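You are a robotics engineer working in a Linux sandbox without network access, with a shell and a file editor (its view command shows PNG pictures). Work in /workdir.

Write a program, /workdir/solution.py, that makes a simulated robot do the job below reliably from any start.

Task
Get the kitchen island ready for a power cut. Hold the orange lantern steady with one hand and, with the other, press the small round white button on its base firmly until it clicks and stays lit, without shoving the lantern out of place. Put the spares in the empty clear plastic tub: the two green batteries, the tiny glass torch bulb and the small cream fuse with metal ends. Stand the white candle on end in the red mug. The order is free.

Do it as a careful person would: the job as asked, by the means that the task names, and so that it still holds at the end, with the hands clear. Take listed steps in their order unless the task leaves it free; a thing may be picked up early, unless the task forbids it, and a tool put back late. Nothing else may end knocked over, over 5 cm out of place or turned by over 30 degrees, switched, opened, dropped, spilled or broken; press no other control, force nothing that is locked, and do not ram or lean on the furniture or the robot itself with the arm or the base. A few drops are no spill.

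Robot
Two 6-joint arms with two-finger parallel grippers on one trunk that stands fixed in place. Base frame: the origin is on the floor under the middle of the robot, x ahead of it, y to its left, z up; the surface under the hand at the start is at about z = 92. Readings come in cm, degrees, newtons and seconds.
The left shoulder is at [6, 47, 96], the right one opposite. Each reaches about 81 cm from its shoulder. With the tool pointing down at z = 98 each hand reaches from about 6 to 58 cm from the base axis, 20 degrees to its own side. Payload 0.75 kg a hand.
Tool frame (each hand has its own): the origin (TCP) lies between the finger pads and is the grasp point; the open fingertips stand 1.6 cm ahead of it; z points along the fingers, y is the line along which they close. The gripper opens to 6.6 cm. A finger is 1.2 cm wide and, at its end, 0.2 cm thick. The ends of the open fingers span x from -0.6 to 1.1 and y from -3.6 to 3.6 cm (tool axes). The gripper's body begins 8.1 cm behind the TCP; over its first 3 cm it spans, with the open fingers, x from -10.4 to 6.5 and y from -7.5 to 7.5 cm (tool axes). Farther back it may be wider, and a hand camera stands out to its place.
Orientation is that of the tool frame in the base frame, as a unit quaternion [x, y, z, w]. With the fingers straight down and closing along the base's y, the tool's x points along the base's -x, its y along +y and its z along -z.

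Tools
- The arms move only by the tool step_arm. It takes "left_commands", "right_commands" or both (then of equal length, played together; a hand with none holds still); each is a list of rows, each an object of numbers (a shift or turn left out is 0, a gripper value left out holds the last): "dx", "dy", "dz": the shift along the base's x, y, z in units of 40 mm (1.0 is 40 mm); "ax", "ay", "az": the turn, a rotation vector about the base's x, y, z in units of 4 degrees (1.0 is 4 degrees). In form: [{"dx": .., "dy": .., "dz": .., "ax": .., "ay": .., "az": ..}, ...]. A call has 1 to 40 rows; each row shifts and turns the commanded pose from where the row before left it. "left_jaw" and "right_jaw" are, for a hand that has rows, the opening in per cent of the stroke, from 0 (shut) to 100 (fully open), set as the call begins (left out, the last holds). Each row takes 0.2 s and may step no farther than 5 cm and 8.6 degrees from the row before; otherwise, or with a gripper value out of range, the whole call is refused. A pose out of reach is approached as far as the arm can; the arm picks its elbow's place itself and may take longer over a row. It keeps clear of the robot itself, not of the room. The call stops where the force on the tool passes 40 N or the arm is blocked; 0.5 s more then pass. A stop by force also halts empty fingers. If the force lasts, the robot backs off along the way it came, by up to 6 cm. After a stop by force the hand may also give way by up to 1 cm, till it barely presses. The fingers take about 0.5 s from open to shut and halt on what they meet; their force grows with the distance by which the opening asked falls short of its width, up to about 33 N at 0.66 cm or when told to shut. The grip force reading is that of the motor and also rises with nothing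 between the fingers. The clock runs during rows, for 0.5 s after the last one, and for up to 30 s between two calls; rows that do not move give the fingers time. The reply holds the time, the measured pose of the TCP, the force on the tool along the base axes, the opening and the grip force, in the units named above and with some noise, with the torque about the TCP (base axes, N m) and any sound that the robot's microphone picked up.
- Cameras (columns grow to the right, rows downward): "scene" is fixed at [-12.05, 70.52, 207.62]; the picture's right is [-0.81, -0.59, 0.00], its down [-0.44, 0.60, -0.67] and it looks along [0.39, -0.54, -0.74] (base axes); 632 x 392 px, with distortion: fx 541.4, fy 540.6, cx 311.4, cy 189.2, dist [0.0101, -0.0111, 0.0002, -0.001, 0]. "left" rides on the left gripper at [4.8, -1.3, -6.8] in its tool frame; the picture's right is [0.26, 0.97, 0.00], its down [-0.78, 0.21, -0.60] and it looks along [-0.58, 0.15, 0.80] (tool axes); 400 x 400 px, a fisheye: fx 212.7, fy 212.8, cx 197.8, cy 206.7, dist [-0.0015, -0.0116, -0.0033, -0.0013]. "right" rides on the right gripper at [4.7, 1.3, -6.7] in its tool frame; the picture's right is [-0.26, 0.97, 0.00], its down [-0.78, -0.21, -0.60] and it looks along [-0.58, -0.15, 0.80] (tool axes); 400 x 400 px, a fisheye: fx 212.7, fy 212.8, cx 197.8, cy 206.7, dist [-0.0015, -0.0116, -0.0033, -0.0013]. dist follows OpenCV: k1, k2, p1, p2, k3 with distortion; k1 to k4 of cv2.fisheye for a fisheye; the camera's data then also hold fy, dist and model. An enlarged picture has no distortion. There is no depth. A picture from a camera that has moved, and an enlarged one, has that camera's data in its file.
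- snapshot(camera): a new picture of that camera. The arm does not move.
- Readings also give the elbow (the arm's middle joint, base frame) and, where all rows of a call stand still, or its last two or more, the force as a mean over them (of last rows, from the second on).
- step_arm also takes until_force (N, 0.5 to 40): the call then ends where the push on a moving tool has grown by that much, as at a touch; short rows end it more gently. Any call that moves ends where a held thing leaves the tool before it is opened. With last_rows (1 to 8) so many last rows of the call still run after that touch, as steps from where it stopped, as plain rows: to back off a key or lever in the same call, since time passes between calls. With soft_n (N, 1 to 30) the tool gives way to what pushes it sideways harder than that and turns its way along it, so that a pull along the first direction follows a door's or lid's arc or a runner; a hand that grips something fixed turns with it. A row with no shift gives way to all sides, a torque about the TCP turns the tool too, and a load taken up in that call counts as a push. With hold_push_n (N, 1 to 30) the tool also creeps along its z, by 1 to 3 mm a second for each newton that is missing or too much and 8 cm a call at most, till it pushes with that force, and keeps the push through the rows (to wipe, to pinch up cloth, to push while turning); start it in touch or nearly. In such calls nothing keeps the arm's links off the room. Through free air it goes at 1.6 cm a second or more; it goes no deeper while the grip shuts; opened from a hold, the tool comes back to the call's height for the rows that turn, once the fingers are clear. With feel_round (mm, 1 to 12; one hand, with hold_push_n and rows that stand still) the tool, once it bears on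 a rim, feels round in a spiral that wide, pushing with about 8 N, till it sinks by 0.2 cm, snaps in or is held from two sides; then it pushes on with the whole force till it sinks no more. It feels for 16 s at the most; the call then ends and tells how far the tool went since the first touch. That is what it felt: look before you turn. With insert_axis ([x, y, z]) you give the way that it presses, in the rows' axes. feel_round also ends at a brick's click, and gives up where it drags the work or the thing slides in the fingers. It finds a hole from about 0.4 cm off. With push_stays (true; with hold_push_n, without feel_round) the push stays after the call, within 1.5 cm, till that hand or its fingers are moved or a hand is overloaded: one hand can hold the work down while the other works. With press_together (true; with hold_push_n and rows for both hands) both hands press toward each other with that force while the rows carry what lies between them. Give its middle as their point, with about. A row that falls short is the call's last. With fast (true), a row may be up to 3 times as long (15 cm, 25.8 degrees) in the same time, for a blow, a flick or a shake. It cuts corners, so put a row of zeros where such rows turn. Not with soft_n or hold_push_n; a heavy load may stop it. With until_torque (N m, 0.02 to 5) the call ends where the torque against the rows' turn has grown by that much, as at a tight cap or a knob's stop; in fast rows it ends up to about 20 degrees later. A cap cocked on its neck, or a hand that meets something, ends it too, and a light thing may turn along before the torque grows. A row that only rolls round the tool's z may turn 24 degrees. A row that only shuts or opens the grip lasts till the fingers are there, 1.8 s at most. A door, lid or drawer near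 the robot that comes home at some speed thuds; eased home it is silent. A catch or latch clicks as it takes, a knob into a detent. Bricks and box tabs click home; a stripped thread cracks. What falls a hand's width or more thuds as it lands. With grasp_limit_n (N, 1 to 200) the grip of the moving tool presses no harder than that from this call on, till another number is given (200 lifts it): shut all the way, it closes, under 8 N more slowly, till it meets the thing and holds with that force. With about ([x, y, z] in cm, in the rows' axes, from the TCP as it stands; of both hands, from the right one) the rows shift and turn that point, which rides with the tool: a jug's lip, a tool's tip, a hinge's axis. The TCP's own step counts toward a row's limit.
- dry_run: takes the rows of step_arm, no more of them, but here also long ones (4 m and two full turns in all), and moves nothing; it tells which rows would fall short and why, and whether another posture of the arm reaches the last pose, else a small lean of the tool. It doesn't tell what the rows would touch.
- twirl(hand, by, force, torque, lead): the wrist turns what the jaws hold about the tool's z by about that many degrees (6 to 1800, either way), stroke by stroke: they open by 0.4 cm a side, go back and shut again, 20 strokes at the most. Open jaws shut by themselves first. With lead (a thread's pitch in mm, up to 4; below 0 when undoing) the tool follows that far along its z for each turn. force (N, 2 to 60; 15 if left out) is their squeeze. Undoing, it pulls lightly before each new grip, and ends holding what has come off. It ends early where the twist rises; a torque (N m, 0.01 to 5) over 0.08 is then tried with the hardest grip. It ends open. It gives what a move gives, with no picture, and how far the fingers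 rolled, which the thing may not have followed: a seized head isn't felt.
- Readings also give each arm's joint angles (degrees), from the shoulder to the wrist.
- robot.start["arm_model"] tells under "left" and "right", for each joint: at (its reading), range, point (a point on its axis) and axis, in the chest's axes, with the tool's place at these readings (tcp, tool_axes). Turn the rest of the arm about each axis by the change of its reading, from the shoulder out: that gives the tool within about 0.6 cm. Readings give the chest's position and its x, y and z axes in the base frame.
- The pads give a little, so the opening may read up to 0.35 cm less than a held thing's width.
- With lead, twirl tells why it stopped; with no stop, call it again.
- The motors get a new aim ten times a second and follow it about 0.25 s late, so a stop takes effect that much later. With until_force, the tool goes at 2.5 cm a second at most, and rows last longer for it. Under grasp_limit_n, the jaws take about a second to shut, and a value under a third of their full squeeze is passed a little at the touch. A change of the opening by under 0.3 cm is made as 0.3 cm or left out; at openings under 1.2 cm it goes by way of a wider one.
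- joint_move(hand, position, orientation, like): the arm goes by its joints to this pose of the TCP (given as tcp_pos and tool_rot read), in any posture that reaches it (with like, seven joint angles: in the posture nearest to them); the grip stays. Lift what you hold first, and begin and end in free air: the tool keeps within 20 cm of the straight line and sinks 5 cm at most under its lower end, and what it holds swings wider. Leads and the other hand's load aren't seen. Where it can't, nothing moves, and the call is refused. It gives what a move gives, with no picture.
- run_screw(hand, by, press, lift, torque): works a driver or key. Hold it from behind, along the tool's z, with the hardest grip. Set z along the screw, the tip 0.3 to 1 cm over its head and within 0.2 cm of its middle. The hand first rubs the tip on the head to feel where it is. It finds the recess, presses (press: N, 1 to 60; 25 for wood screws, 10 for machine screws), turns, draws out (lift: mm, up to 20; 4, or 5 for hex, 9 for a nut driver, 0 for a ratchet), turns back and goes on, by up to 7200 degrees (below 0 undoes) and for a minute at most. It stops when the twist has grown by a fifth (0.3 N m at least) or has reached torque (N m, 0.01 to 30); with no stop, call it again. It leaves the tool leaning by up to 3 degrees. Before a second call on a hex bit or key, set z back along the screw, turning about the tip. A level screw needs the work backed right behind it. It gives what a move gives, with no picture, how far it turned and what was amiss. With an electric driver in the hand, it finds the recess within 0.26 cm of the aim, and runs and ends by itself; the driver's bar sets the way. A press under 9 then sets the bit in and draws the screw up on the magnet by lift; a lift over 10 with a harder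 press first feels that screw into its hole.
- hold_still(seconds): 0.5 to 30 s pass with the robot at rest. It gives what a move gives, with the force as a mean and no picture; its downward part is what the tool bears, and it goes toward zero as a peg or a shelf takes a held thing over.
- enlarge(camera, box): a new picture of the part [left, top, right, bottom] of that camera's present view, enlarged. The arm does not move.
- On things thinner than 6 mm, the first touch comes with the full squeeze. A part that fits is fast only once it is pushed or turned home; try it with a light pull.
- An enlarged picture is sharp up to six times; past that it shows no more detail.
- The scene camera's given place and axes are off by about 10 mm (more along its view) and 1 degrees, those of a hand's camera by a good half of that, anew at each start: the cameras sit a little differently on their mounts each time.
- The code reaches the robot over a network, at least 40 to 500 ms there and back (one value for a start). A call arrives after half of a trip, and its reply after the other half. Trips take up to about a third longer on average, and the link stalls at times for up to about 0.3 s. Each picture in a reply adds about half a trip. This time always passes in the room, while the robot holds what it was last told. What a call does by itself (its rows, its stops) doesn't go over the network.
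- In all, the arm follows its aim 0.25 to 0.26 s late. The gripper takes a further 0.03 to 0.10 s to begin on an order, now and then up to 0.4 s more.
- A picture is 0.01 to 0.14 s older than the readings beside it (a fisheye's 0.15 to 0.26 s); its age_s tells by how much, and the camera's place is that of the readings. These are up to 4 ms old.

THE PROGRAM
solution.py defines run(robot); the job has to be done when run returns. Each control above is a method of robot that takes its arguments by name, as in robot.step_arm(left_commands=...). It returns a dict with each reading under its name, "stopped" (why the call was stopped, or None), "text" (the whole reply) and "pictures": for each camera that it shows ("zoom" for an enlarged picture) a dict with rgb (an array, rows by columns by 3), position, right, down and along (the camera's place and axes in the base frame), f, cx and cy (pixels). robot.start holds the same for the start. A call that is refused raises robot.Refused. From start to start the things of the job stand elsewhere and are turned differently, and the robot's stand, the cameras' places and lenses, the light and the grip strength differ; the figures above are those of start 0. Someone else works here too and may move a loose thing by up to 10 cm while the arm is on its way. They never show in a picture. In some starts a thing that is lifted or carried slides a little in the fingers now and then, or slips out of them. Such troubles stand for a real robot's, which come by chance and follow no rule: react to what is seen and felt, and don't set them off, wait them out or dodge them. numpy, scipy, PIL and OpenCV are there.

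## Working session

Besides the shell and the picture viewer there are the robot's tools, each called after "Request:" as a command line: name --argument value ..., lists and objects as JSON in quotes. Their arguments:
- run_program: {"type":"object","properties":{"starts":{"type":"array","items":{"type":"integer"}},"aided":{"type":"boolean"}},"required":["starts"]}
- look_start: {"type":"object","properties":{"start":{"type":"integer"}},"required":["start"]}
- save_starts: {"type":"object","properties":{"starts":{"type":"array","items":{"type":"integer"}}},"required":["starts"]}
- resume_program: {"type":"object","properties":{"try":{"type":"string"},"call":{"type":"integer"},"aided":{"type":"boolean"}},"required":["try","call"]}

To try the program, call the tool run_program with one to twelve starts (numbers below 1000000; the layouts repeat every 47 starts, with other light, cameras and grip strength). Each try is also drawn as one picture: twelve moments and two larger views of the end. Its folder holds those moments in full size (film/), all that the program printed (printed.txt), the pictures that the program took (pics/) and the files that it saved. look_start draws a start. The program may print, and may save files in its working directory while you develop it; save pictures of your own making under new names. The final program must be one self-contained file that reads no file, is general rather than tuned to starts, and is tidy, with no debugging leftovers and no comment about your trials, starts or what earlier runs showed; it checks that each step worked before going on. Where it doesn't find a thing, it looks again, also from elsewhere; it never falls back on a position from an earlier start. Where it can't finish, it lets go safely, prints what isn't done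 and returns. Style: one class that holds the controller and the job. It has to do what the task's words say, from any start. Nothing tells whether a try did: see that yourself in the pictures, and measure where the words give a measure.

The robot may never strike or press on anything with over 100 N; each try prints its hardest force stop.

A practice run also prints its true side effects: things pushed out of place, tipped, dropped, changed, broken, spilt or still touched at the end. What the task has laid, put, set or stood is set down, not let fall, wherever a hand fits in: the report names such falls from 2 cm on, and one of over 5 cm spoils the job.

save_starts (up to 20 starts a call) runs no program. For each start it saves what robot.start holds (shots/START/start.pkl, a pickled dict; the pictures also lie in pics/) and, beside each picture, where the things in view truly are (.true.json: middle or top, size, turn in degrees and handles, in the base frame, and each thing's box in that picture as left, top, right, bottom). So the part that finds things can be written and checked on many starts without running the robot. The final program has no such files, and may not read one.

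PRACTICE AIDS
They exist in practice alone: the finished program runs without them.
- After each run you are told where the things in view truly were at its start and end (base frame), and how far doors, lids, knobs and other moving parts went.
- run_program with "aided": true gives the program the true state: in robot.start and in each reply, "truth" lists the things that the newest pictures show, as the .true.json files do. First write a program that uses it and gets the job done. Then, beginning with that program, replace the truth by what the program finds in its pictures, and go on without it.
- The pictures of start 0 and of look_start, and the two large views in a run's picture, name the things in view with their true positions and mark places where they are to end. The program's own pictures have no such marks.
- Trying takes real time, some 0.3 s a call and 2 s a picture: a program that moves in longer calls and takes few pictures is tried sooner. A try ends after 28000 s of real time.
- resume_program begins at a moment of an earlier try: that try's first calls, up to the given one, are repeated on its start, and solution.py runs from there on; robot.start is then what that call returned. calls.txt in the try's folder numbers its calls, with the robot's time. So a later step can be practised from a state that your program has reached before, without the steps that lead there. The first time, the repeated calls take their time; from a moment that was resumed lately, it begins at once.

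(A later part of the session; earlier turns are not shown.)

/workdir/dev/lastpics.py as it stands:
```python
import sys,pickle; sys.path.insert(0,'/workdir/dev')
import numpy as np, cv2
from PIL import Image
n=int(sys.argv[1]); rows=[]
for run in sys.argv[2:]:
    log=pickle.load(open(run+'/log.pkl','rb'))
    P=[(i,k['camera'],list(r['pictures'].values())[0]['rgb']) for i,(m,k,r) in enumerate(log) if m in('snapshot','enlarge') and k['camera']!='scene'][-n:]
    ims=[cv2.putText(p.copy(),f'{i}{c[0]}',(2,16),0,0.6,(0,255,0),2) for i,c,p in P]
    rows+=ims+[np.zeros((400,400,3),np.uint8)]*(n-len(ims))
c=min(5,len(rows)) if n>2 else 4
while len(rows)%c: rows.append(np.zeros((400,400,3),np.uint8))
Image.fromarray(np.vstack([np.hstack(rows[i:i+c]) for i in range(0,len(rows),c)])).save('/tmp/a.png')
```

```bash
cd /workdir && cat runs/013_start{0,11}/log.txt | cut -c1-150;  python3 dev/lastpics.py 4 runs/013_start0 runs/013_start11
```

```text
Traceback (most recent call last):
  File "/workdir/dev/harness.py", line 34, in main
    try: body(rec)
         ~~~~^^^^^
  File "solution.py", line 56, in body
    j=J(robot); j.survey()
                ~~~~~~~~^^
  File "/workdir/dev/job.py", line 951, in survey
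    own.append(self.look_at(arm, spot, 30))
               ~~~~~~~~~~~~^^^^^^^^^^^^^^^
  File "/workdir/dev/job.py", line 929, in look_at
    self.travel(arm, posture)
    ~~~~~~~~~~~^^^^^^^^^^^^^^
  File "/workdir/dev/job.py", line 770, in travel
    raise Setback(f"the {arm.name} arm has no clear way")
job.Setback: the left arm has no clear way
real time 22 cpu 2
scene [ 0.52 -0.73 -1.93 -0.19 -0.16  0.41] edge 33.92
left 5.724433763512559 inf [-40.77  34.79  50.19 -64.5   22.32 -23.55] [ 60.06  73.2   11.23 -70.43 120.84 -75.38] -0.8593572826361712
right 2.98091461709498 1.1746865155661856 [ 48.68  23.82  58.31 -44.04  39.2  -94.97] [-35.76  33.28  73.43 133.57 -32.06  12.93] -0.7565166302694903
tool [ 0.87  0.34 -0.35]
reg False
width 0.97
  truth gripped [([55.1, -4.7, 105.4], -174.0, 0)] [-0.0]
reg True
('push', 6) [ 0.05 -0.01 -0.02] [-0.32 -0.   -0.36] dq [ 0.1   0.29 -0.49 -0.27  0.62 -0.01] [-6.  -9.5  5. ]
('push', 12) [ 0.05 -0.05 -0.01] [-0.59 -0.19 -0.45] dq [ 0.15  0.26 -0.4  -0.67  0.69  0.07] [-1.7 -3.1 16.1]
('push', 17) [ 0.03 -0.08 -0.05] [-1.18 -0.27 -0.42] dq [ 0.19  0.28 -0.44 -0.72  0.96 -0.44] [-5.4 -6.  20.4]
  truth pushed [([55.1, -4.7, 105.4], -175.0, 0)] [-0.0]
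blob [ 0.08 -0.16] 3.56
friction [0.78 1.1  0.97 0.56 0.88 0.65] [0.79 1.06 0.77 0.7  0.42 0.89] [-0.1  -0.99  0.04]
press 0 [ 0.07 -0.76  0.23] [ 0.21 -1.02 -6.2 ] [ 0.03 -0.06 -0.09]
press 1 [ 0.03 -0.56  0.57] [ 2.62 -4.45 -4.7 ] [ 0.03 -0.06 -0.09]
press 2 [-0.   -0.32  0.86] [ 0.55 -2.86 -1.2 ] [ 0.04 -0.05 -0.1 ]
press 3 [-0.01 -0.14  1.05] [ 8.54 -9.08  0.2 ] [ 0.03 -0.06 -0.11]
press 4 [0.17 0.26 1.01] [ 12.04 -11.49   1.9 ] [ 0.04 -0.06 -0.12]
press 5 [-0.04  0.46  0.96] [ 12.04 -11.59   3.9 ] [ 0.11 -0.15 -0.2 ]
  truth  [([55.2, -4.9, 105.4], -177.0, 0)] [0.0]
press 6 [-0.28  0.59  0.94] [ 8.62 -9.36  8.2 ] [ 0.14 -0.19 -0.37]
press 7 [-0.46  0.69  0.95] [ 0.22 -5.42 12.1 ] [ 0.15 -0.18 -0.52]
  truth  [([55.4, -5.1, 105.4], -179.0, 0)] [0.01]
press 8 [ 0.01  1.08 -0.9 ] [-1.24 -2.38  4.6 ] [ 0.25 -0.2  -0.91]
press 9 [ 0.05  1.11 -0.94] [ 14.68 -12.86   0.6 ] [ 0.27 -0.22 -0.92]
  truth  [([55.5, -5.5, 105.4], 175.0, 0)] [-0.0]
press 10 [-0.23  1.11 -0.65] [ 13.76 -12.75  -1.1 ] [ 0.28 -0.23 -0.92]
press 11 [-0.23  1.15 -0.6 ] [ 10.97 -10.68  -1.3 ] [ 0.3  -0.25 -0.93]
  truth  [([55.5, -5.5, 105.4], 174.0, 0)] [-0.0]
press 12 [-0.3   1.22 -0.39] [ 10.21 -12.    -1.1 ] [ 0.36 -0.31 -0.96]
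press 13 [-0.26  1.27 -0.39] [  9.26 -12.5   -2.5 ] [ 0.38 -0.33 -0.98]
  truth  [([55.6, -5.7, 105.4], 173.0, 0)] [-0.0]
press 14 [-0.3   1.27 -0.34] [  5.87 -11.67  -2.6 ] [ 0.39 -0.34 -0.98]
press 15 [-0.3   1.29 -0.33] [  8.31 -12.68  -3.1 ] [ 0.39 -0.34 -0.98]
  truth  [([55.6, -5.7, 105.4], 173.0, 0)] [-0.0]
press 16 [-0.29  1.32 -0.32] [  6.27 -14.95  -3.  ] [ 0.4  -0.35 -0.99]
press 17 [-0.2   1.41 -0.35] [  1.56 -13.51  -0.8 ] [ 0.43 -0.41 -1.04]
  truth  [([55.6, -5.8, 105.4], 173.0, 0)] [-0.0]
press 18 [-0.22  1.43 -0.3 ] [ 10.88 -19.72  -1.2 ] [ 0.44 -0.42 -1.04]
press 19 [-0.25  1.46 -0.13] [  6.97 -18.99  -0.2 ] [ 0.45 -0.46 -1.06]
  truth  [([55.6, -5.8, 105.4], 172.0, 0)] [-0.0]
press 20 [-0.28  1.46 -0.11] [  1.59 -17.75   0.3 ] [ 0.45 -0.46 -1.06]
press 21 [-0.28  1.48 -0.09] [  3.91 -19.95  -0.9 ] [ 0.47 -0.45 -1.05]
  truth  [([55.6, -5.8, 105.4], 172.0, 0)] [-0.0]
press 22 [-0.29  1.55 -0.04] [  3.67 -20.39   0.1 ] [ 0.46 -0.52 -1.06]
press 23 [-0.3   1.6  -0.02] [  0.97 -19.86   0.5 ] [ 0.48 -0.57 -1.08]
  truth  [([55.6, -6.0, 105.4], 173.0, 0)] [-0.0]
  truth released [([55.6, -6.0, 105.4], 173.0, 0)] [-0.0]
  truth end [([55.7, -5.4, 105.4], 173.0, 0)] [-0.0]
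real time 294 cpu 8
```

View /tmp/a.png

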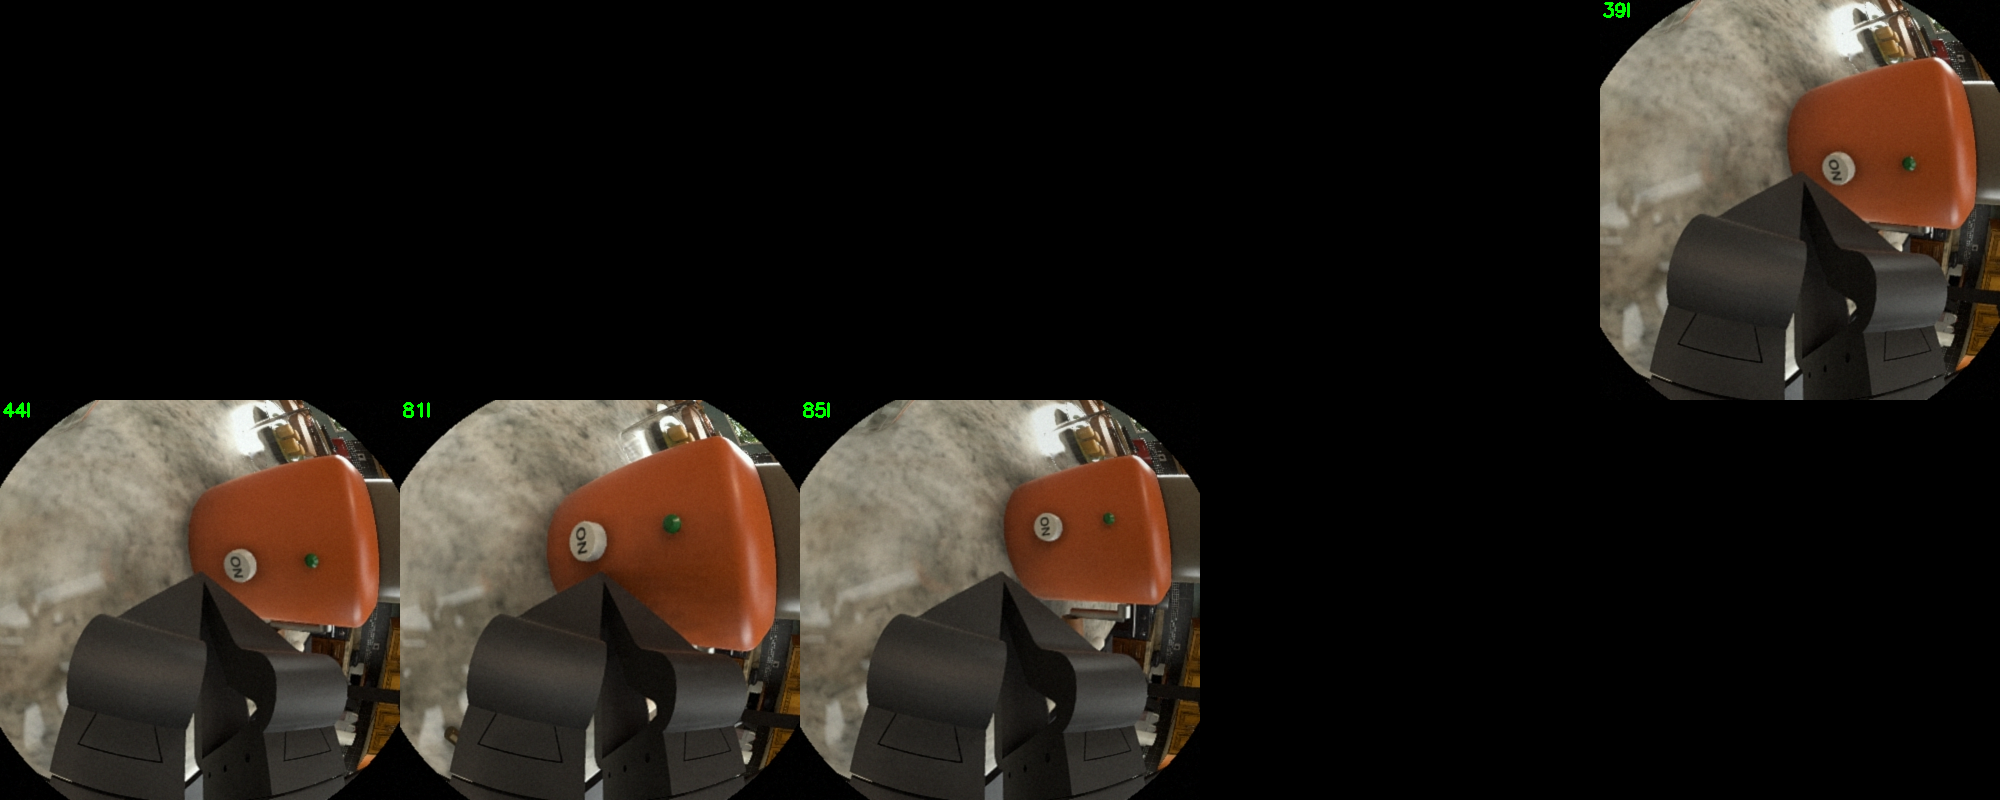

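```bash
cd /workdir; ls; wc -l src/* dev/*.py solution.py; cat src/00_head.py src/10_geom.py
```

```text
dev
pics
runs
shots
solution.py
src
start0
    38 src/00_head.py
   226 src/10_geom.py
   255 src/20_views.py
    51 src/30_things.py
   242 src/40_ctrl.py
   193 src/50_see.py
     4 src/99_run.py
    12 dev/aid.py
    30 dev/aims.py
    56 dev/ba0.py
    24 dev/ba1.py
    64 dev/base.py
    54 dev/exp_lantern1.py
    19 dev/grip.py
    39 dev/harness.py
  1009 dev/job.py
    15 dev/lant.py
    12 dev/lastpics.py
    12 dev/montage.py
    12 dev/reach.py
    66 dev/reg0.py
    22 dev/showsurvey.py
    19 dev/stiff.py
    16 dev/tab.py
     9 dev/truth.py
    61 solution.py
  2560 total
"""Gets the kitchen island ready for a power cut.

The scene camera's pictures are joined into a chart of the worktop's grain.
Each hand picture is matched to that chart, which tells where the hand truly
is. Things are found by fitting simple solids to their colours and edges, and
every move is planned against those solids.

Lengths are in cm, angles in degrees and forces in N, all in the base frame.
"""
from types import SimpleNamespace

import cv2
import numpy as np
from scipy.optimize import least_squares, minimize
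from scipy.spatial.transform import Rotation

TOP = 92.0                              # height of the worktop
UP = np.array([0.0, 0.0, 1.0])
DOWN = np.diag([-1.0, 1.0, -1.0])       # the tool, pointing straight down
CELL = 0.12                             # size of a cell of the chart
CHART_LOW = np.array([20.0, -80.0])
CHART_SHAPE = (600, 1320)
WORK_LOW, WORK_HIGH = np.array([28.0, -62.0]), np.array([74.0, 60.0])

STROKE = 6.6                            # full opening of a gripper
TIP = np.array([0.25, 0.0, 1.6])        # middle of the fingertips, tool frame
TIP_HALF_WIDTH = 0.5
JOINT_SPREAD = np.array([1.5, 1.0, 1.0, 4.0, 1.5, 2.0])    # likely errors of the joints' readings
STIFFNESS = np.array([6.0, 2.6, 7.0, 1.2, 0.9, 0.4])       # of the joints, N m a degree
POSE_SPREAD = np.array([0.2, 0.2, 0.2, 0.5, 0.5, 0.5])     # likely errors of the pose once those are known

BAR = 26.2                              # height of the lantern's handle
BUTTON = np.array([0.0, -6.6, 4.5])     # middle of the button's face, lantern frame
TUB_STRAIGHT, TUB_CORNER, TUB_HEIGHT = 3.7, 2.2, 7.0


class Setback(Exception):
    """A step did not work and may be tried afresh."""


# ---------------------------------------------------------------- geometry

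def unit(v):
    v = np.asarray(v, float)
    return v / (np.linalg.norm(v, axis=-1, keepdims=True) + 1e-12)


def length(v):
    return np.sqrt(np.einsum("...i,...i", v, v))


def turn(vector):
    """The rotation matrix of a rotation vector."""
    return Rotation.from_rotvec(vector, degrees=True).as_matrix()


def turn_between(start, end):
    """The rotation vector that takes one orientation to another."""
    return Rotation.from_matrix(end @ np.swapaxes(start, -1, -2)).as_rotvec(degrees=True)


def about(axis, angle):
    """Rotation matrices about the x (0), y (1) or z (2) axis."""
    angle = np.radians(angle)
    i, j = (axis + 1) % 3, (axis + 2) % 3
    matrix = np.zeros(np.shape(angle) + (3, 3))
    matrix[..., axis, axis] = 1
    matrix[..., i, i] = matrix[..., j, j] = np.cos(angle)
    matrix[..., j, i] = np.sin(angle)
    matrix[..., i, j] = -np.sin(angle)
    return matrix


def heading(angle):
    return about(2, angle)[..., 0]


def bearing(v):
    return np.degrees(np.arctan2(v[..., 1], v[..., 0]))


def wrap(angle):
    return (angle + 180) % 360 - 180


def frame(z, y):
    """Tool orientations that point along z and close as nearly as may be along y."""
    z = unit(z)
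    x = unit(np.cross(y, z))
    return np.stack(np.broadcast_arrays(x, np.cross(z, x), z), axis=-1)


def at_height(point, height):
    return np.array([point[0], point[1], TOP + height])


def ring(centre, axis, radius, count=24):
    a = unit(np.cross(axis, UP if abs(unit(axis)[2]) < 0.9 else [1.0, 0, 0]))
    b = np.cross(unit(axis), a)
    angle = np.linspace(0, 2 * np.pi, count, endpoint=False)[:, None]
    return centre + radius * (a * np.cos(angle) + b * np.sin(angle))


# -------------------------------------------------------------- kinematics

def make_arm(name, start):
    """An arm's dimensions and state. Mirrored joints are given a common sense."""
    model = start["arm_model"][name]
    joints = [i for i, (low, high) in enumerate(model["range"]) if high > low]
    points, axes = np.array(model["point"])[joints], np.array(model["axis"])[joints]
    shoulder, elbow, wrist, tcp = points[1], points[2], points[4], np.array(model["tcp"])
    sense = np.ones(6)
    sense[[0, 3, 5]] = np.sign([axes[0] @ UP, axes[3] @ (wrist - elbow), axes[5] @ (tcp - wrist)])
    q = np.array(model["at"])[joints] * sense
    lean = np.degrees(np.arctan2((elbow - shoulder) @ heading(q[0]), (elbow - shoulder)[2]))
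    limits = np.sort(np.array(model["range"])[joints] * sense[:, None], axis=1)
    return SimpleNamespace(
        name=name, joints=joints, sense=sense, low=limits[:, 0], high=limits[:, 1],
        shoulder=shoulder + start["chest position"], crook=lean - q[1],
        links=length([elbow - shoulder, wrist - elbow, tcp - wrist]),
        way=np.ones(6), friction=np.full(6, 0.8), aim=None, burden=np.zeros(3), offsets=np.zeros(6), slip=np.zeros(6), fixes=[],
        lens=None, lens_axes=None, lens_error=np.zeros(3), opening=STROKE, load=None)


def chain(arm, q):
    """Elbow, wrist and TCP positions, and the forearm's and the tool's orientations."""
    q = np.asarray(q, float)
    swing = about(2, q[..., 0])
    elbow = arm.shoulder + arm.links[0] * (swing @ about(1, q[..., 1] + arm.crook))[..., 2]
    forearm = swing @ about(1, q[..., 1] + q[..., 2]) @ about(2, q[..., 3])
    wrist = elbow + arm.links[1] * forearm[..., 2]
    tool = forearm @ about(1, q[..., 4]) @ about(2, q[..., 5])
    return elbow, wrist, wrist + arm.links[2] * tool[..., 2], forearm, tool


def forward(arm, q):
    _, _, tcp, _, tool = chain(arm, q)
    return tcp, tool


def inverse(arm, tcp, tool, branch):
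    """Joint angles for tool poses; branch is the sign of the wrist's bend."""
    upper, lower, hand = arm.links
    reach = tcp - hand * tool[..., 2] - arm.shoulder
    span = length(reach)
    bend = np.arccos(np.clip((span ** 2 - upper ** 2 - lower ** 2) / (2 * upper * lower), -1, 1))
    lean = np.arccos(reach[..., 2] / span) - np.arctan2(lower * np.sin(bend), upper + lower * np.cos(bend))
    swing, lean, bend = bearing(reach), np.degrees(lean), np.degrees(bend)
    rest = np.swapaxes(about(2, swing) @ about(1, lean + bend), -1, -2) @ tool
    roll = np.arctan2(branch * rest[..., 1, 2], branch * rest[..., 0, 2])
    pitch = branch * np.arccos(np.clip(rest[..., 2, 2], -1, 1))
    spin = np.arctan2(branch * rest[..., 2, 1], -branch * rest[..., 2, 0])
    return np.stack([swing, lean - arm.crook, bend + arm.crook, *np.degrees([roll, pitch, spin])], axis=-1)


def comfort(arm, q):
    """Degrees to the nearest joint limit or singular posture; negative if there is none to spare."""
    motor = q - arm.offsets
    limits = np.minimum(motor - arm.low - 4, arm.high - 4 - motor).min(axis=-1)
    elbow = np.minimum(q[..., 2] - arm.crook - 27, 150 - q[..., 2])
    return np.minimum(limits, np.minimum(elbow, np.abs(q[..., 4]) - 11))


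def joint_torques(arm, q, force):
    """The torques (N m) with which the fingertips exert a force."""
    elbow, wrist, tcp, forearm, tool = chain(arm, q)
    across = about(2, q[0])[:, 1]
    axes = np.array([UP, across, across, forearm[:, 2], forearm[:, 1], tool[:, 2]])
    levers = tcp + tool @ TIP - np.array([arm.shoulder, arm.shoulder, elbow, wrist, wrist, wrist])
    return np.cross(axes, levers) @ force / 100


def trail(arm, q, way):
    """How far the aim has to lead each joint that moves forward (way 1) or backward (-1)."""
    reach = length((chain(arm, q)[1] - arm.shoulder)[:2])
    return way * arm.friction * [0.2, 0.14 + 0.018 * reach, 0.45, 0.3, 0.3, 0.3] - [0, 0.3 + 0.018 * reach, 0.3, 0, 0.1, 0]


# -------------------------------------------------------------- collisions

def hand_spheres(arm, opening):
    """Spheres (x, y, z, radius) in the tool frame that cover the hand."""
    side = 1 if arm.shoulder[1] < 0 else -1
    spheres = [(0, 0, -20, 4.0), (0, 0, -15.5, 3.8), (-1, 0, -11.5, 3.3), (-5, 0, -11.3, 2.2),
               (-8.2, 0, -11, 3.2), (5.2, 1.45 * side, -7.6, 1.4), (3.3, 1.45 * side, -8.1, 0.8)]
    spheres += [(x, y, -8.5, 1.45) for x in (-1.2, 1.2) for y in np.linspace(-6.4, 6.4, 7)]
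    for back, radius in ((0.15, 0.15), (0.7, 0.26), (1.4, 0.4), (2.3, 0.58), (3.5, 0.82), (5.0, 1.12), (7.0, 1.3)):
        spread = min(TIP_HALF_WIDTH + 0.35 * back, 2.8) - radius
        middle = TIP[0] * max(0.0, 1 - back / 7)
        spheres += [(middle + x, sign * (opening / 2 + radius), TIP[2] - back, radius)
                    for x in (-spread, 0, spread) for sign in (-1, 1)]
    return np.array(spheres, float)


def arm_spheres(arm, q, opening, load=None):
    """Centres and radii of the spheres that cover an arm, its hand and its load."""
    elbow, wrist, tcp, _, tool = chain(arm, q)
    local = hand_spheres(arm, opening)
    if load is not None:
        local = np.vstack([local, load])
    hand = tcp[..., None, :] + local[:, :3] @ np.swapaxes(tool, -1, -2)
    links = [arm.shoulder + (elbow - arm.shoulder) * t for t in (0.6, 0.8, 1.0)]
    links += [elbow + (wrist - elbow) * t for t in (0.17, 0.33, 0.5, 0.67, 0.83)]
    centres = np.concatenate([np.stack(links, axis=-2), hand], axis=-2)
    return centres, np.r_[np.full(len(links), 3.8), local[:, 3]]


def box_distance(a, b):
    """Signed distance from a rectangle, given how far a point lies beyond each pair of sides."""
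    return np.hypot(np.maximum(a, 0), np.maximum(b, 0)) + np.minimum(np.maximum(a, b), 0)


def cylinder(start, end, radius):
    """A cylinder with flat ends, as a distance function."""
    axis, middle, half = unit(end - start), (start + end) / 2, length(end - start) / 2

    def distance(p):
        along = (p - middle) @ axis
        return box_distance(length(p - middle - along[..., None] * axis) - radius, np.abs(along) - half)
    return distance


def rod(start, end, radius):
    """A rod with round ends, as a distance function."""
    def distance(p):
        along = np.clip(np.sum((p - start) * (end - start), axis=-1) / (length(end - start) ** 2 + 1e-9), 0, 1)
        return length(p - start - along[..., None] * (end - start)) - radius
    return distance


def worktop(p):
    return p[..., 2] - TOP


def eased(solid, point):
    """A solid that gives way round a point where the fingertips are meant to come close."""
    return lambda p: solid(p) + 1.5 * np.exp(-(length(p - point) / 3) ** 4)


def clearance(centres, radii, solids):
    """The least gap between sets of spheres and any of the solids."""
    gap = np.full(centres.shape[:-2], 8.0)
    for solid in solids:
        if centres.size and solid(centres[..., ::7, :]).min() < 22:
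            gap = np.minimum(gap, (solid(centres) - radii).min(axis=-1))
    return gap


def arm_solids(arm, q):
    """An arm at rest, as solids for the other one to avoid."""
    elbow, wrist, tcp, _, tool = chain(arm, q)
    half = arm.opening / 2 + 1
    rods = [((0, 0, -20), (0, 0, -11.5), 4.0), ((-3, 0, -11), (-8.2, 0, -11), 3.2),
            ((0, -6, -8.5), (0, 6, -8.5), 2.7), ((0, 0, -8), (5.2, 0, -7.6), 2.9),
            ((0, -half, -4.5), (0, half, -4.5), 3.0), ((0, -half, 0.3), (0, half, 0.3), 1.4)]
    return ([rod(arm.shoulder, elbow, 4.5), rod(elbow, wrist, 4.0)]
            + [rod(tcp + tool @ start, tcp + tool @ end, radius) for start, end, radius in rods])


def own_gap(arm, q, centres, radii):
    """The gap between a hand, with its load, and the links of its own arm."""
    elbow, wrist = (point[..., None, :] for point in chain(arm, q)[:2])
    links = [rod(elbow, wrist, 2.8), rod(arm.shoulder, elbow, 4.0), rod(arm.shoulder - 12 * UP, arm.shoulder, 9.0)]
    return clearance(centres[..., 11:, :], radii[11:], links)
```

```bash
cd /workdir; cat src/20_views.py src/30_things.py
```

```text
# ------------------------------------------------------- cameras and chart

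def make_view(picture):
    """A picture with its camera; seen marks the pixels that show the room."""
    rgb = picture["rgb"]
    return SimpleNamespace(
        rgb=rgb, seen=np.ones(rgb.shape[:2], np.uint8), cues={}, white=None,
        position=np.array(picture["position"], float),
        axes=Rotation.from_matrix(np.stack([picture[a] for a in ("right", "down", "along")], 1)).as_matrix(),
        focal=np.array([picture["f"], picture.get("fy", picture["f"])]),
        centre=np.array([picture["cx"], picture["cy"]]),
        model=picture.get("model"), dist=picture.get("dist"))


def moved(view, change):
    """The view with its camera shifted and turned."""
    return SimpleNamespace(**{**vars(view), "position": view.position + change[:3],
                              "axes": turn(change[3:]) @ view.axes})


def project(view, points):
    x, y, z = np.moveaxis((points - view.position) @ view.axes, -1, 0)
    k = view.dist
    if view.model == "fisheye":
        off = np.hypot(x, y) + 1e-9
        angle = np.minimum(np.arctan2(off, z), 1.5)
        a2 = angle ** 2
        scale = angle * (1 + a2 * (k[0] + a2 * (k[1] + a2 * (k[2] + a2 * k[3])))) / off
        x, y = x * scale, y * scale
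    else:
        x, y = x / np.maximum(z, 0.1), y / np.maximum(z, 0.1)
        if view.model == "radial":
            r2 = np.minimum(x * x + y * y, 2)
            scale = 1 + r2 * (k[0] + r2 * (k[1] + r2 * k[4]))
            x, y = (x * scale + 2 * k[2] * x * y + k[3] * (r2 + 2 * x * x),
                    y * scale + k[2] * (r2 + 2 * y * y) + 2 * k[3] * x * y)
    return view.centre + view.focal * np.stack([x, y], axis=-1)


def sample(image, pixels):
    """An image's values at some pixels; zero outside it."""
    pixels = np.clip(pixels, -9, 9999).astype(np.float32)
    grid = pixels.reshape(-1, pixels.shape[-2], 2) if pixels.ndim > 1 else pixels[None, None]
    values = cv2.remap(image.astype(np.float32, copy=False), grid, None, cv2.INTER_LINEAR)
    return values.reshape(pixels.shape[:-1] + image.shape[2:])


def blur(image, sigma):
    return cv2.GaussianBlur(image.astype(np.float32, copy=False), (0, 0), sigma)


def masked_blur(image, mask, sigma):
    return blur(image * mask, sigma) / (blur(mask, sigma) + 1e-3)


def grow(mask, radius):
    """A mask widened by some pixels, or narrowed if the radius is negative."""
    kernel = cv2.getStructuringElement(cv2.MORPH_ELLIPSE, (2 * abs(radius) + 1,) * 2)
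    return (cv2.dilate if radius > 0 else cv2.erode)(mask.astype(np.uint8), kernel)


def paint(canvas, pixels, value):
    """Fills the convex outline of some pixels."""
    hull = cv2.convexHull(np.round(np.clip(pixels, -3000, 3000) * 16).astype(np.int32))
    cv2.fillConvexPoly(canvas, hull, value, cv2.LINE_8, 4)


def finger_outline(side, opening):
    """Points along the edges of one finger, in the tool frame."""
    back = np.linspace(0, 7.5, 16)
    spread = np.minimum(TIP_HALF_WIDTH + 0.36 * back, 2.9)
    middle = TIP[0] * (1 - back / 7.5)
    faces = (0.05 * back, np.minimum(0.15 + 0.43 * back, 2.7))
    return np.vstack([np.stack([middle + edge * spread, side * (opening / 2 + face), TIP[2] - back], 1)
                      for edge in (-1, 1) for face in faces])


def plane_grid(low, shape, height=0.0, cell=CELL):
    x, y = np.meshgrid(*(low[i] + cell * np.arange(shape[i]) for i in (0, 1)), indexing="ij")
    return np.stack([x, y, np.full_like(x, TOP + height)], axis=-1)


def footprint(view, slope=2.2):
    """The window of the chart that a view shows well, its points, pixels and valid cells."""
    coarse = plane_grid(CHART_LOW, np.array(CHART_SHAPE) // 12, cell=12 * CELL)

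    def shown(points):
        pixels, ray = project(view, points), points - view.position
        return pixels, (sample(view.seen, pixels) > 0.99) & (length(ray[..., :2]) < -slope * ray[..., 2])

    cells = 12 * np.argwhere(shown(coarse)[1])
    if len(cells) < 8:
        return None
    low, high = np.maximum(cells.min(0) - 12, 0), np.minimum(cells.max(0) + 12, CHART_SHAPE)
    points = plane_grid(CHART_LOW + CELL * low, high - low)
    return (slice(low[0], high[0]), slice(low[1], high[1])), points, *shown(points)


def worktop_colour(view):
    """The colour of the worktop in a view: the commonest bright, greyish one on its plane."""
    points = plane_grid(WORK_LOW, (WORK_HIGH - WORK_LOW).astype(int) * 2, cell=0.5)
    pixels = project(view, points)
    colours = sample(view.rgb, pixels)[sample(view.seen, pixels) > 0.99]
    if len(colours) < 200:
        colours = view.rgb[view.seen > 0].astype(float)
    level = colours.mean(1)
    grey = np.ptp(colours, axis=1) < 0.33 * level + 1
    if grey.sum() < 50:
        return np.full(3, 170.0)
    return np.median(colours[grey & (level > 0.72 * np.percentile(level[grey], 85))], axis=0)


def tones(view):
    """Per pixel and relative to the worktop: log brightness, log red/green and log green/blue."""
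    if "tones" not in view.cues:
        logs = np.log((view.rgb + np.float32(6)) / (view.white + 6).astype(np.float32))
        view.cues["tones"] = np.stack([np.log(np.exp(logs).mean(2)), logs[..., 0] - logs[..., 1],
                                       logs[..., 1] - logs[..., 2]], axis=-1)
    return view.cues["tones"]


def grain(view):
    """The worktop's grain as seen from above: window, points, pixels, pattern and valid cells."""
    found = footprint(view)
    if found is None:
        return None
    window, points, pixels, valid = found
    tone = sample(tones(view), pixels)
    soft = blur(tone, 1.5)
    valid = grow(valid & (soft[..., 0] > -0.85) & (length(soft[..., 1:]) < 0.17), -2).astype(np.float32)
    detail = masked_blur(tone[..., 0], valid, 1.2) - masked_blur(tone[..., 0], valid, 5)
    strength = np.sqrt(masked_blur(detail ** 2, valid, 12) + 5e-5)
    return window, points, pixels, np.clip(detail / strength, -2, 2) * valid, valid


def match_grain(chart, view, search, half):
    """Finds patches of a view in the chart. Gives where they seem to lie, where they do, and their number."""
    found = grain(view)
    if found is None:
        return np.zeros((0, 3)), np.zeros((0, 3)), 0
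    window, points, _, pattern, valid = found
    padded = cv2.copyMakeBorder(chart, *[search + half] * 4, cv2.BORDER_CONSTANT, value=0)
    usable = cv2.blur(valid * (chart[window] != 0), (2 * half,) * 2, borderType=cv2.BORDER_CONSTANT) > 0.65
    usable[:half], usable[-half:], usable[:, :half], usable[:, -half:] = False, False, False, False
    stride = int(np.clip(np.sqrt(usable.sum() / 220), half // 2, 40))
    tried = stride * np.argwhere(usable[::stride, ::stride])
    seems, lies = [], []
    for i, j in tried:
        patch = pattern[i - half:i + half, j - half:j + half]
        row, col, size = i + window[0].start, j + window[1].start, 2 * (search + half)
        fit = cv2.matchTemplate(padded[row:row + size, col:col + size], patch, cv2.TM_CCORR)
        a, b = np.unravel_index(fit.argmax(), fit.shape)
        if 0 < min(a, b) and max(a, b) < 2 * search and fit[a, b] > 0.3 * np.sum(patch ** 2):
            fine = [(low - high) / (2 * (low - 2 * peak + high) - 1e-9)
                    for low, peak, high in (fit[a - 1:a + 2, b], fit[a, b - 1:b + 2])]
            seems.append(points[i, j])
            lies.append(points[i, j] + CELL * np.array([a - search + fine[0], b - search + fine[1], 0]))
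    return np.array(seems), np.array(lies), len(tried)


def register(chart, view, doubt):
    """Corrects a hand camera's pose by the chart, or gives None if the match is poor.

    doubt is how many times the usual error the pose may be off.
    """
    change, spread = np.zeros(6), doubt * np.array([0.5, 0.5, 0.5, 1.0, 1.0, 1.0])
    for search, half, tolerance in ((int(20 * doubt), 18, 0.2 + 0.1 * doubt), (9, 13, 0.2), (4, 13, 0.15)):
        guess = moved(view, change)
        seems, lies, tried = match_grain(chart, guess, search, half)
        if len(seems) < 10:
            return None
        agree = cv2.findHomography(seems[:, :2], lies[:, :2], cv2.RANSAC, tolerance, maxIters=6000)[1].ravel() > 0
        if agree.sum() < 10:
            return None
        points, pixels = lies[agree], project(guess, seems[agree])
        change = least_squares(lambda c: np.r_[(project(moved(view, c), points) - pixels).ravel() / 1.5, c / spread],
                               change, loss="soft_l1", f_scale=0.5).x
    fixed = moved(view, change)
    misfit = np.median(length(project(fixed, points) - pixels))
    if len(points) < max(14, 0.45 * tried) or misfit > 1.5 or np.abs(change / spread).max() > 5:
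        return None
    fixed.points, fixed.pixels = points, pixels
    return fixed


def finger_corners(opening):
    """The corners of both fingertips that face the hand camera, in the tool frame."""
    return np.array([TIP + [TIP_HALF_WIDTH, side * (opening / 2 + 0.1), 0] for side in (-1, 1)])


def camera_offset(views, opening):
    """How far a hand camera sits from its given place, judged by where it sees the open fingertips.

    The views are given in the tool frame. Only the fingers are dark in all of them.
    """
    level = np.max([tones(view)[..., 0] for view in views], axis=0)
    level = cv2.resize(np.exp(np.minimum(level, 0)), None, fx=4, fy=4, interpolation=cv2.INTER_CUBIC)
    view, corners, found = views[0], finger_corners(opening), []
    blobs = cv2.connectedComponents(grow(grow(level < 0.55, -3), 3))[1]
    for side, corner in zip((-1, 1), corners):
        expected = project(view, corner)
        edges = unit(project(view, corner + np.array([[-1, 0, 0], [0.36, 0.43 * side, -1]])) - expected)
        rows, cols = np.nonzero(blobs)
        pixels = (np.stack([cols, rows], 1) - 1.5) / 4
        labels = blobs[rows, cols]
        body = length(pixels - project(view, corner + [0, 0.9 * side, -2.5])) < 45
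        if not body.any():
            return None
        pixels = pixels[(labels == np.bincount(labels[body]).argmax()) & (length(pixels - expected) < 60)]
        if not len(pixels):
            return None
        ahead = pixels @ -unit(edges.sum(0))
        found.append(pixels[ahead > ahead.max() - 0.3].mean(0))
    fit = least_squares(lambda shift: (project(view, corners - shift) - found).ravel(), np.zeros(3))
    return fit.x if np.abs(fit.fun).max() < 2.5 and length(fit.x) < 2.2 else None


def front_edge(chart):
    """The x of the worktop's edge that faces the robot."""
    covered = (chart != 0).mean(axis=1)
    fullest = np.argmax(np.convolve(covered, np.ones(41), "same"))
    return CHART_LOW[0] + CELL * np.flatnonzero(np.r_[True, covered[:fullest] < 0.55 * covered[fullest]])[-1]


def spaced(low, high, size):
    """Where to begin pieces of a size so that they cover a range and overlap a little."""
    count = max(1, int(np.ceil((high - low - 0.06 * size) / (0.94 * size))))
    return np.linspace(low, high - size, count) if count > 1 else [(low + high - size) / 2]


def mosaic(tiles, whole):
    """Joins enlargements of one camera, evening out their exposure by its whole picture."""
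    focal = tiles[0].focal
    corners = np.array([(corner - tile.centre) / tile.focal * focal for tile in tiles
                        for corner in (np.zeros(2), np.array(tile.rgb.shape[1::-1]))])
    centre, size = -corners.min(0), tuple(np.ptp(corners, axis=0).astype(int).tolist())
    total, weight = np.zeros(size[::-1] + (3,), np.float32), np.zeros(size[::-1], np.float32)
    for tile in tiles:
        rows, cols = tile.rgb.shape[:2]
        pixels = np.stack(np.meshgrid(np.arange(8, cols, 8), np.arange(8, rows, 8)), axis=-1).astype(float)
        rays = np.dstack([(pixels - tile.centre) / tile.focal, np.ones(pixels.shape[:2])]) @ tile.axes.T
        own, wanted = sample(blur(tile.rgb, 2), pixels), sample(whole.rgb, project(whole, tile.position + 100 * rays))
        usable = (own.min(2) > 40) & (own.max(2) < 245) & (wanted.min(2) > 40)
        gain = np.median(wanted[usable] / own[usable], axis=0) if usable.sum() > 20 else np.ones(3)
        scale = focal / tile.focal
        warp = np.c_[np.diag(scale), centre - scale * tile.centre]
        inside = np.minimum.outer(np.minimum(np.arange(rows), np.arange(rows)[::-1]),
                                  np.minimum(np.arange(cols), np.arange(cols)[::-1]))
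        share = cv2.warpAffine(np.clip(inside - 2, 0, 20).astype(np.float32), warp, size)
        total += share[..., None] * cv2.warpAffine((tile.rgb * gain).astype(np.float32), warp, size, flags=cv2.INTER_CUBIC)
        weight += share
    return SimpleNamespace(**{**vars(tiles[0]), "centre": centre, "seen": (weight > 0).astype(np.uint8),
                              "rgb": np.clip(total / np.maximum(weight, 1e-6)[..., None], 0, None)})


# ------------------------------------------------------------------ things

# Each kind of thing as cylinders (from, to, radius) in its own frame, whose origin is on the worktop.
SHAPES = {
    "lantern": [((0, 0, 0), (0, 0, 11.2), 6.0), ((0, 0, 19.4), (0, 0, 20.6), 5.4), ((0, 0, 11), (0, 0, 21.3), 4.4),
                ((0, 0, 21), (0, 0, 22.1), 2.2), ((-4.6, 0, BAR), (4.6, 0, BAR), 0.55),
                ((-4.1, 0, 21), (-4.1, 0, BAR), 0.55), ((4.1, 0, 21), (4.1, 0, BAR), 0.55),
                ((7, 0, 2.4), (7, 0, 9), 1.3), ((7.4, 0, 3.3), (10.8, 0, 3.3), 1.2)],
    "mug": [((0, 0, 0), (0, 0, 9), 3.9), ((5.6, 0, 1.5), (5.6, 0, 8.2), 2.2)],
    "glass": [((0, 0, 0), (0, 0, 9.5), 3.8)],
    "battery": [((0, 0, 0), (0, 0, 6), 1.7)],
    "lying battery": [((-3, 0, 1.7), (3, 0, 1.7), 1.7)],
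    "fuse": [((-2.5, 0, 0.7), (2.5, 0, 0.7), 0.7)],
    "bulb": [((-1.4, 0, 0.6), (1.4, 0, 0.6), 0.6)],
    "candle": [((-8, 0, 1.05), (8, 0, 1.05), 1.05)],
}


def make_thing(kind, centre, yaw=0.0):
    return SimpleNamespace(kind=kind, centre=at_height(centre, 0), yaw=float(yaw))


def on(thing, points):
    """Points of a thing's own frame, in the base frame."""
    return thing.centre + np.asarray(points, float) @ about(2, thing.yaw).T


def tub_walls(tub):
    def distance(p):
        x, y, z = np.moveaxis((p - tub.centre) @ about(2, tub.yaw), -1, 0)
        side = box_distance(np.abs(x) - TUB_STRAIGHT, np.abs(y) - TUB_STRAIGHT) - TUB_CORNER + 0.05 * (TUB_HEIGHT - z)
        return box_distance(np.abs(side) - 0.15, z - TUB_HEIGHT)
    return distance


def thing_solids(thing):
    if thing.kind == "tub":
        return [tub_walls(thing)]
    return [cylinder(*on(thing, [start, end]), radius) for start, end, radius in SHAPES[thing.kind]]


def thing_spheres(thing):
    """Spheres (x, y, z, radius) in the base frame that fill a thing."""
    spheres = []
    for start, end, radius in SHAPES[thing.kind]:
        start, end = on(thing, [start, end])
        inset = unit(end - start) * min(0.6 * radius, length(end - start) / 2)
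        spheres += [(*centre, radius) for centre in np.linspace(start + inset, end - inset, int(length(end - start) / radius / 1.5) + 1)]
    return np.array(spheres)
```

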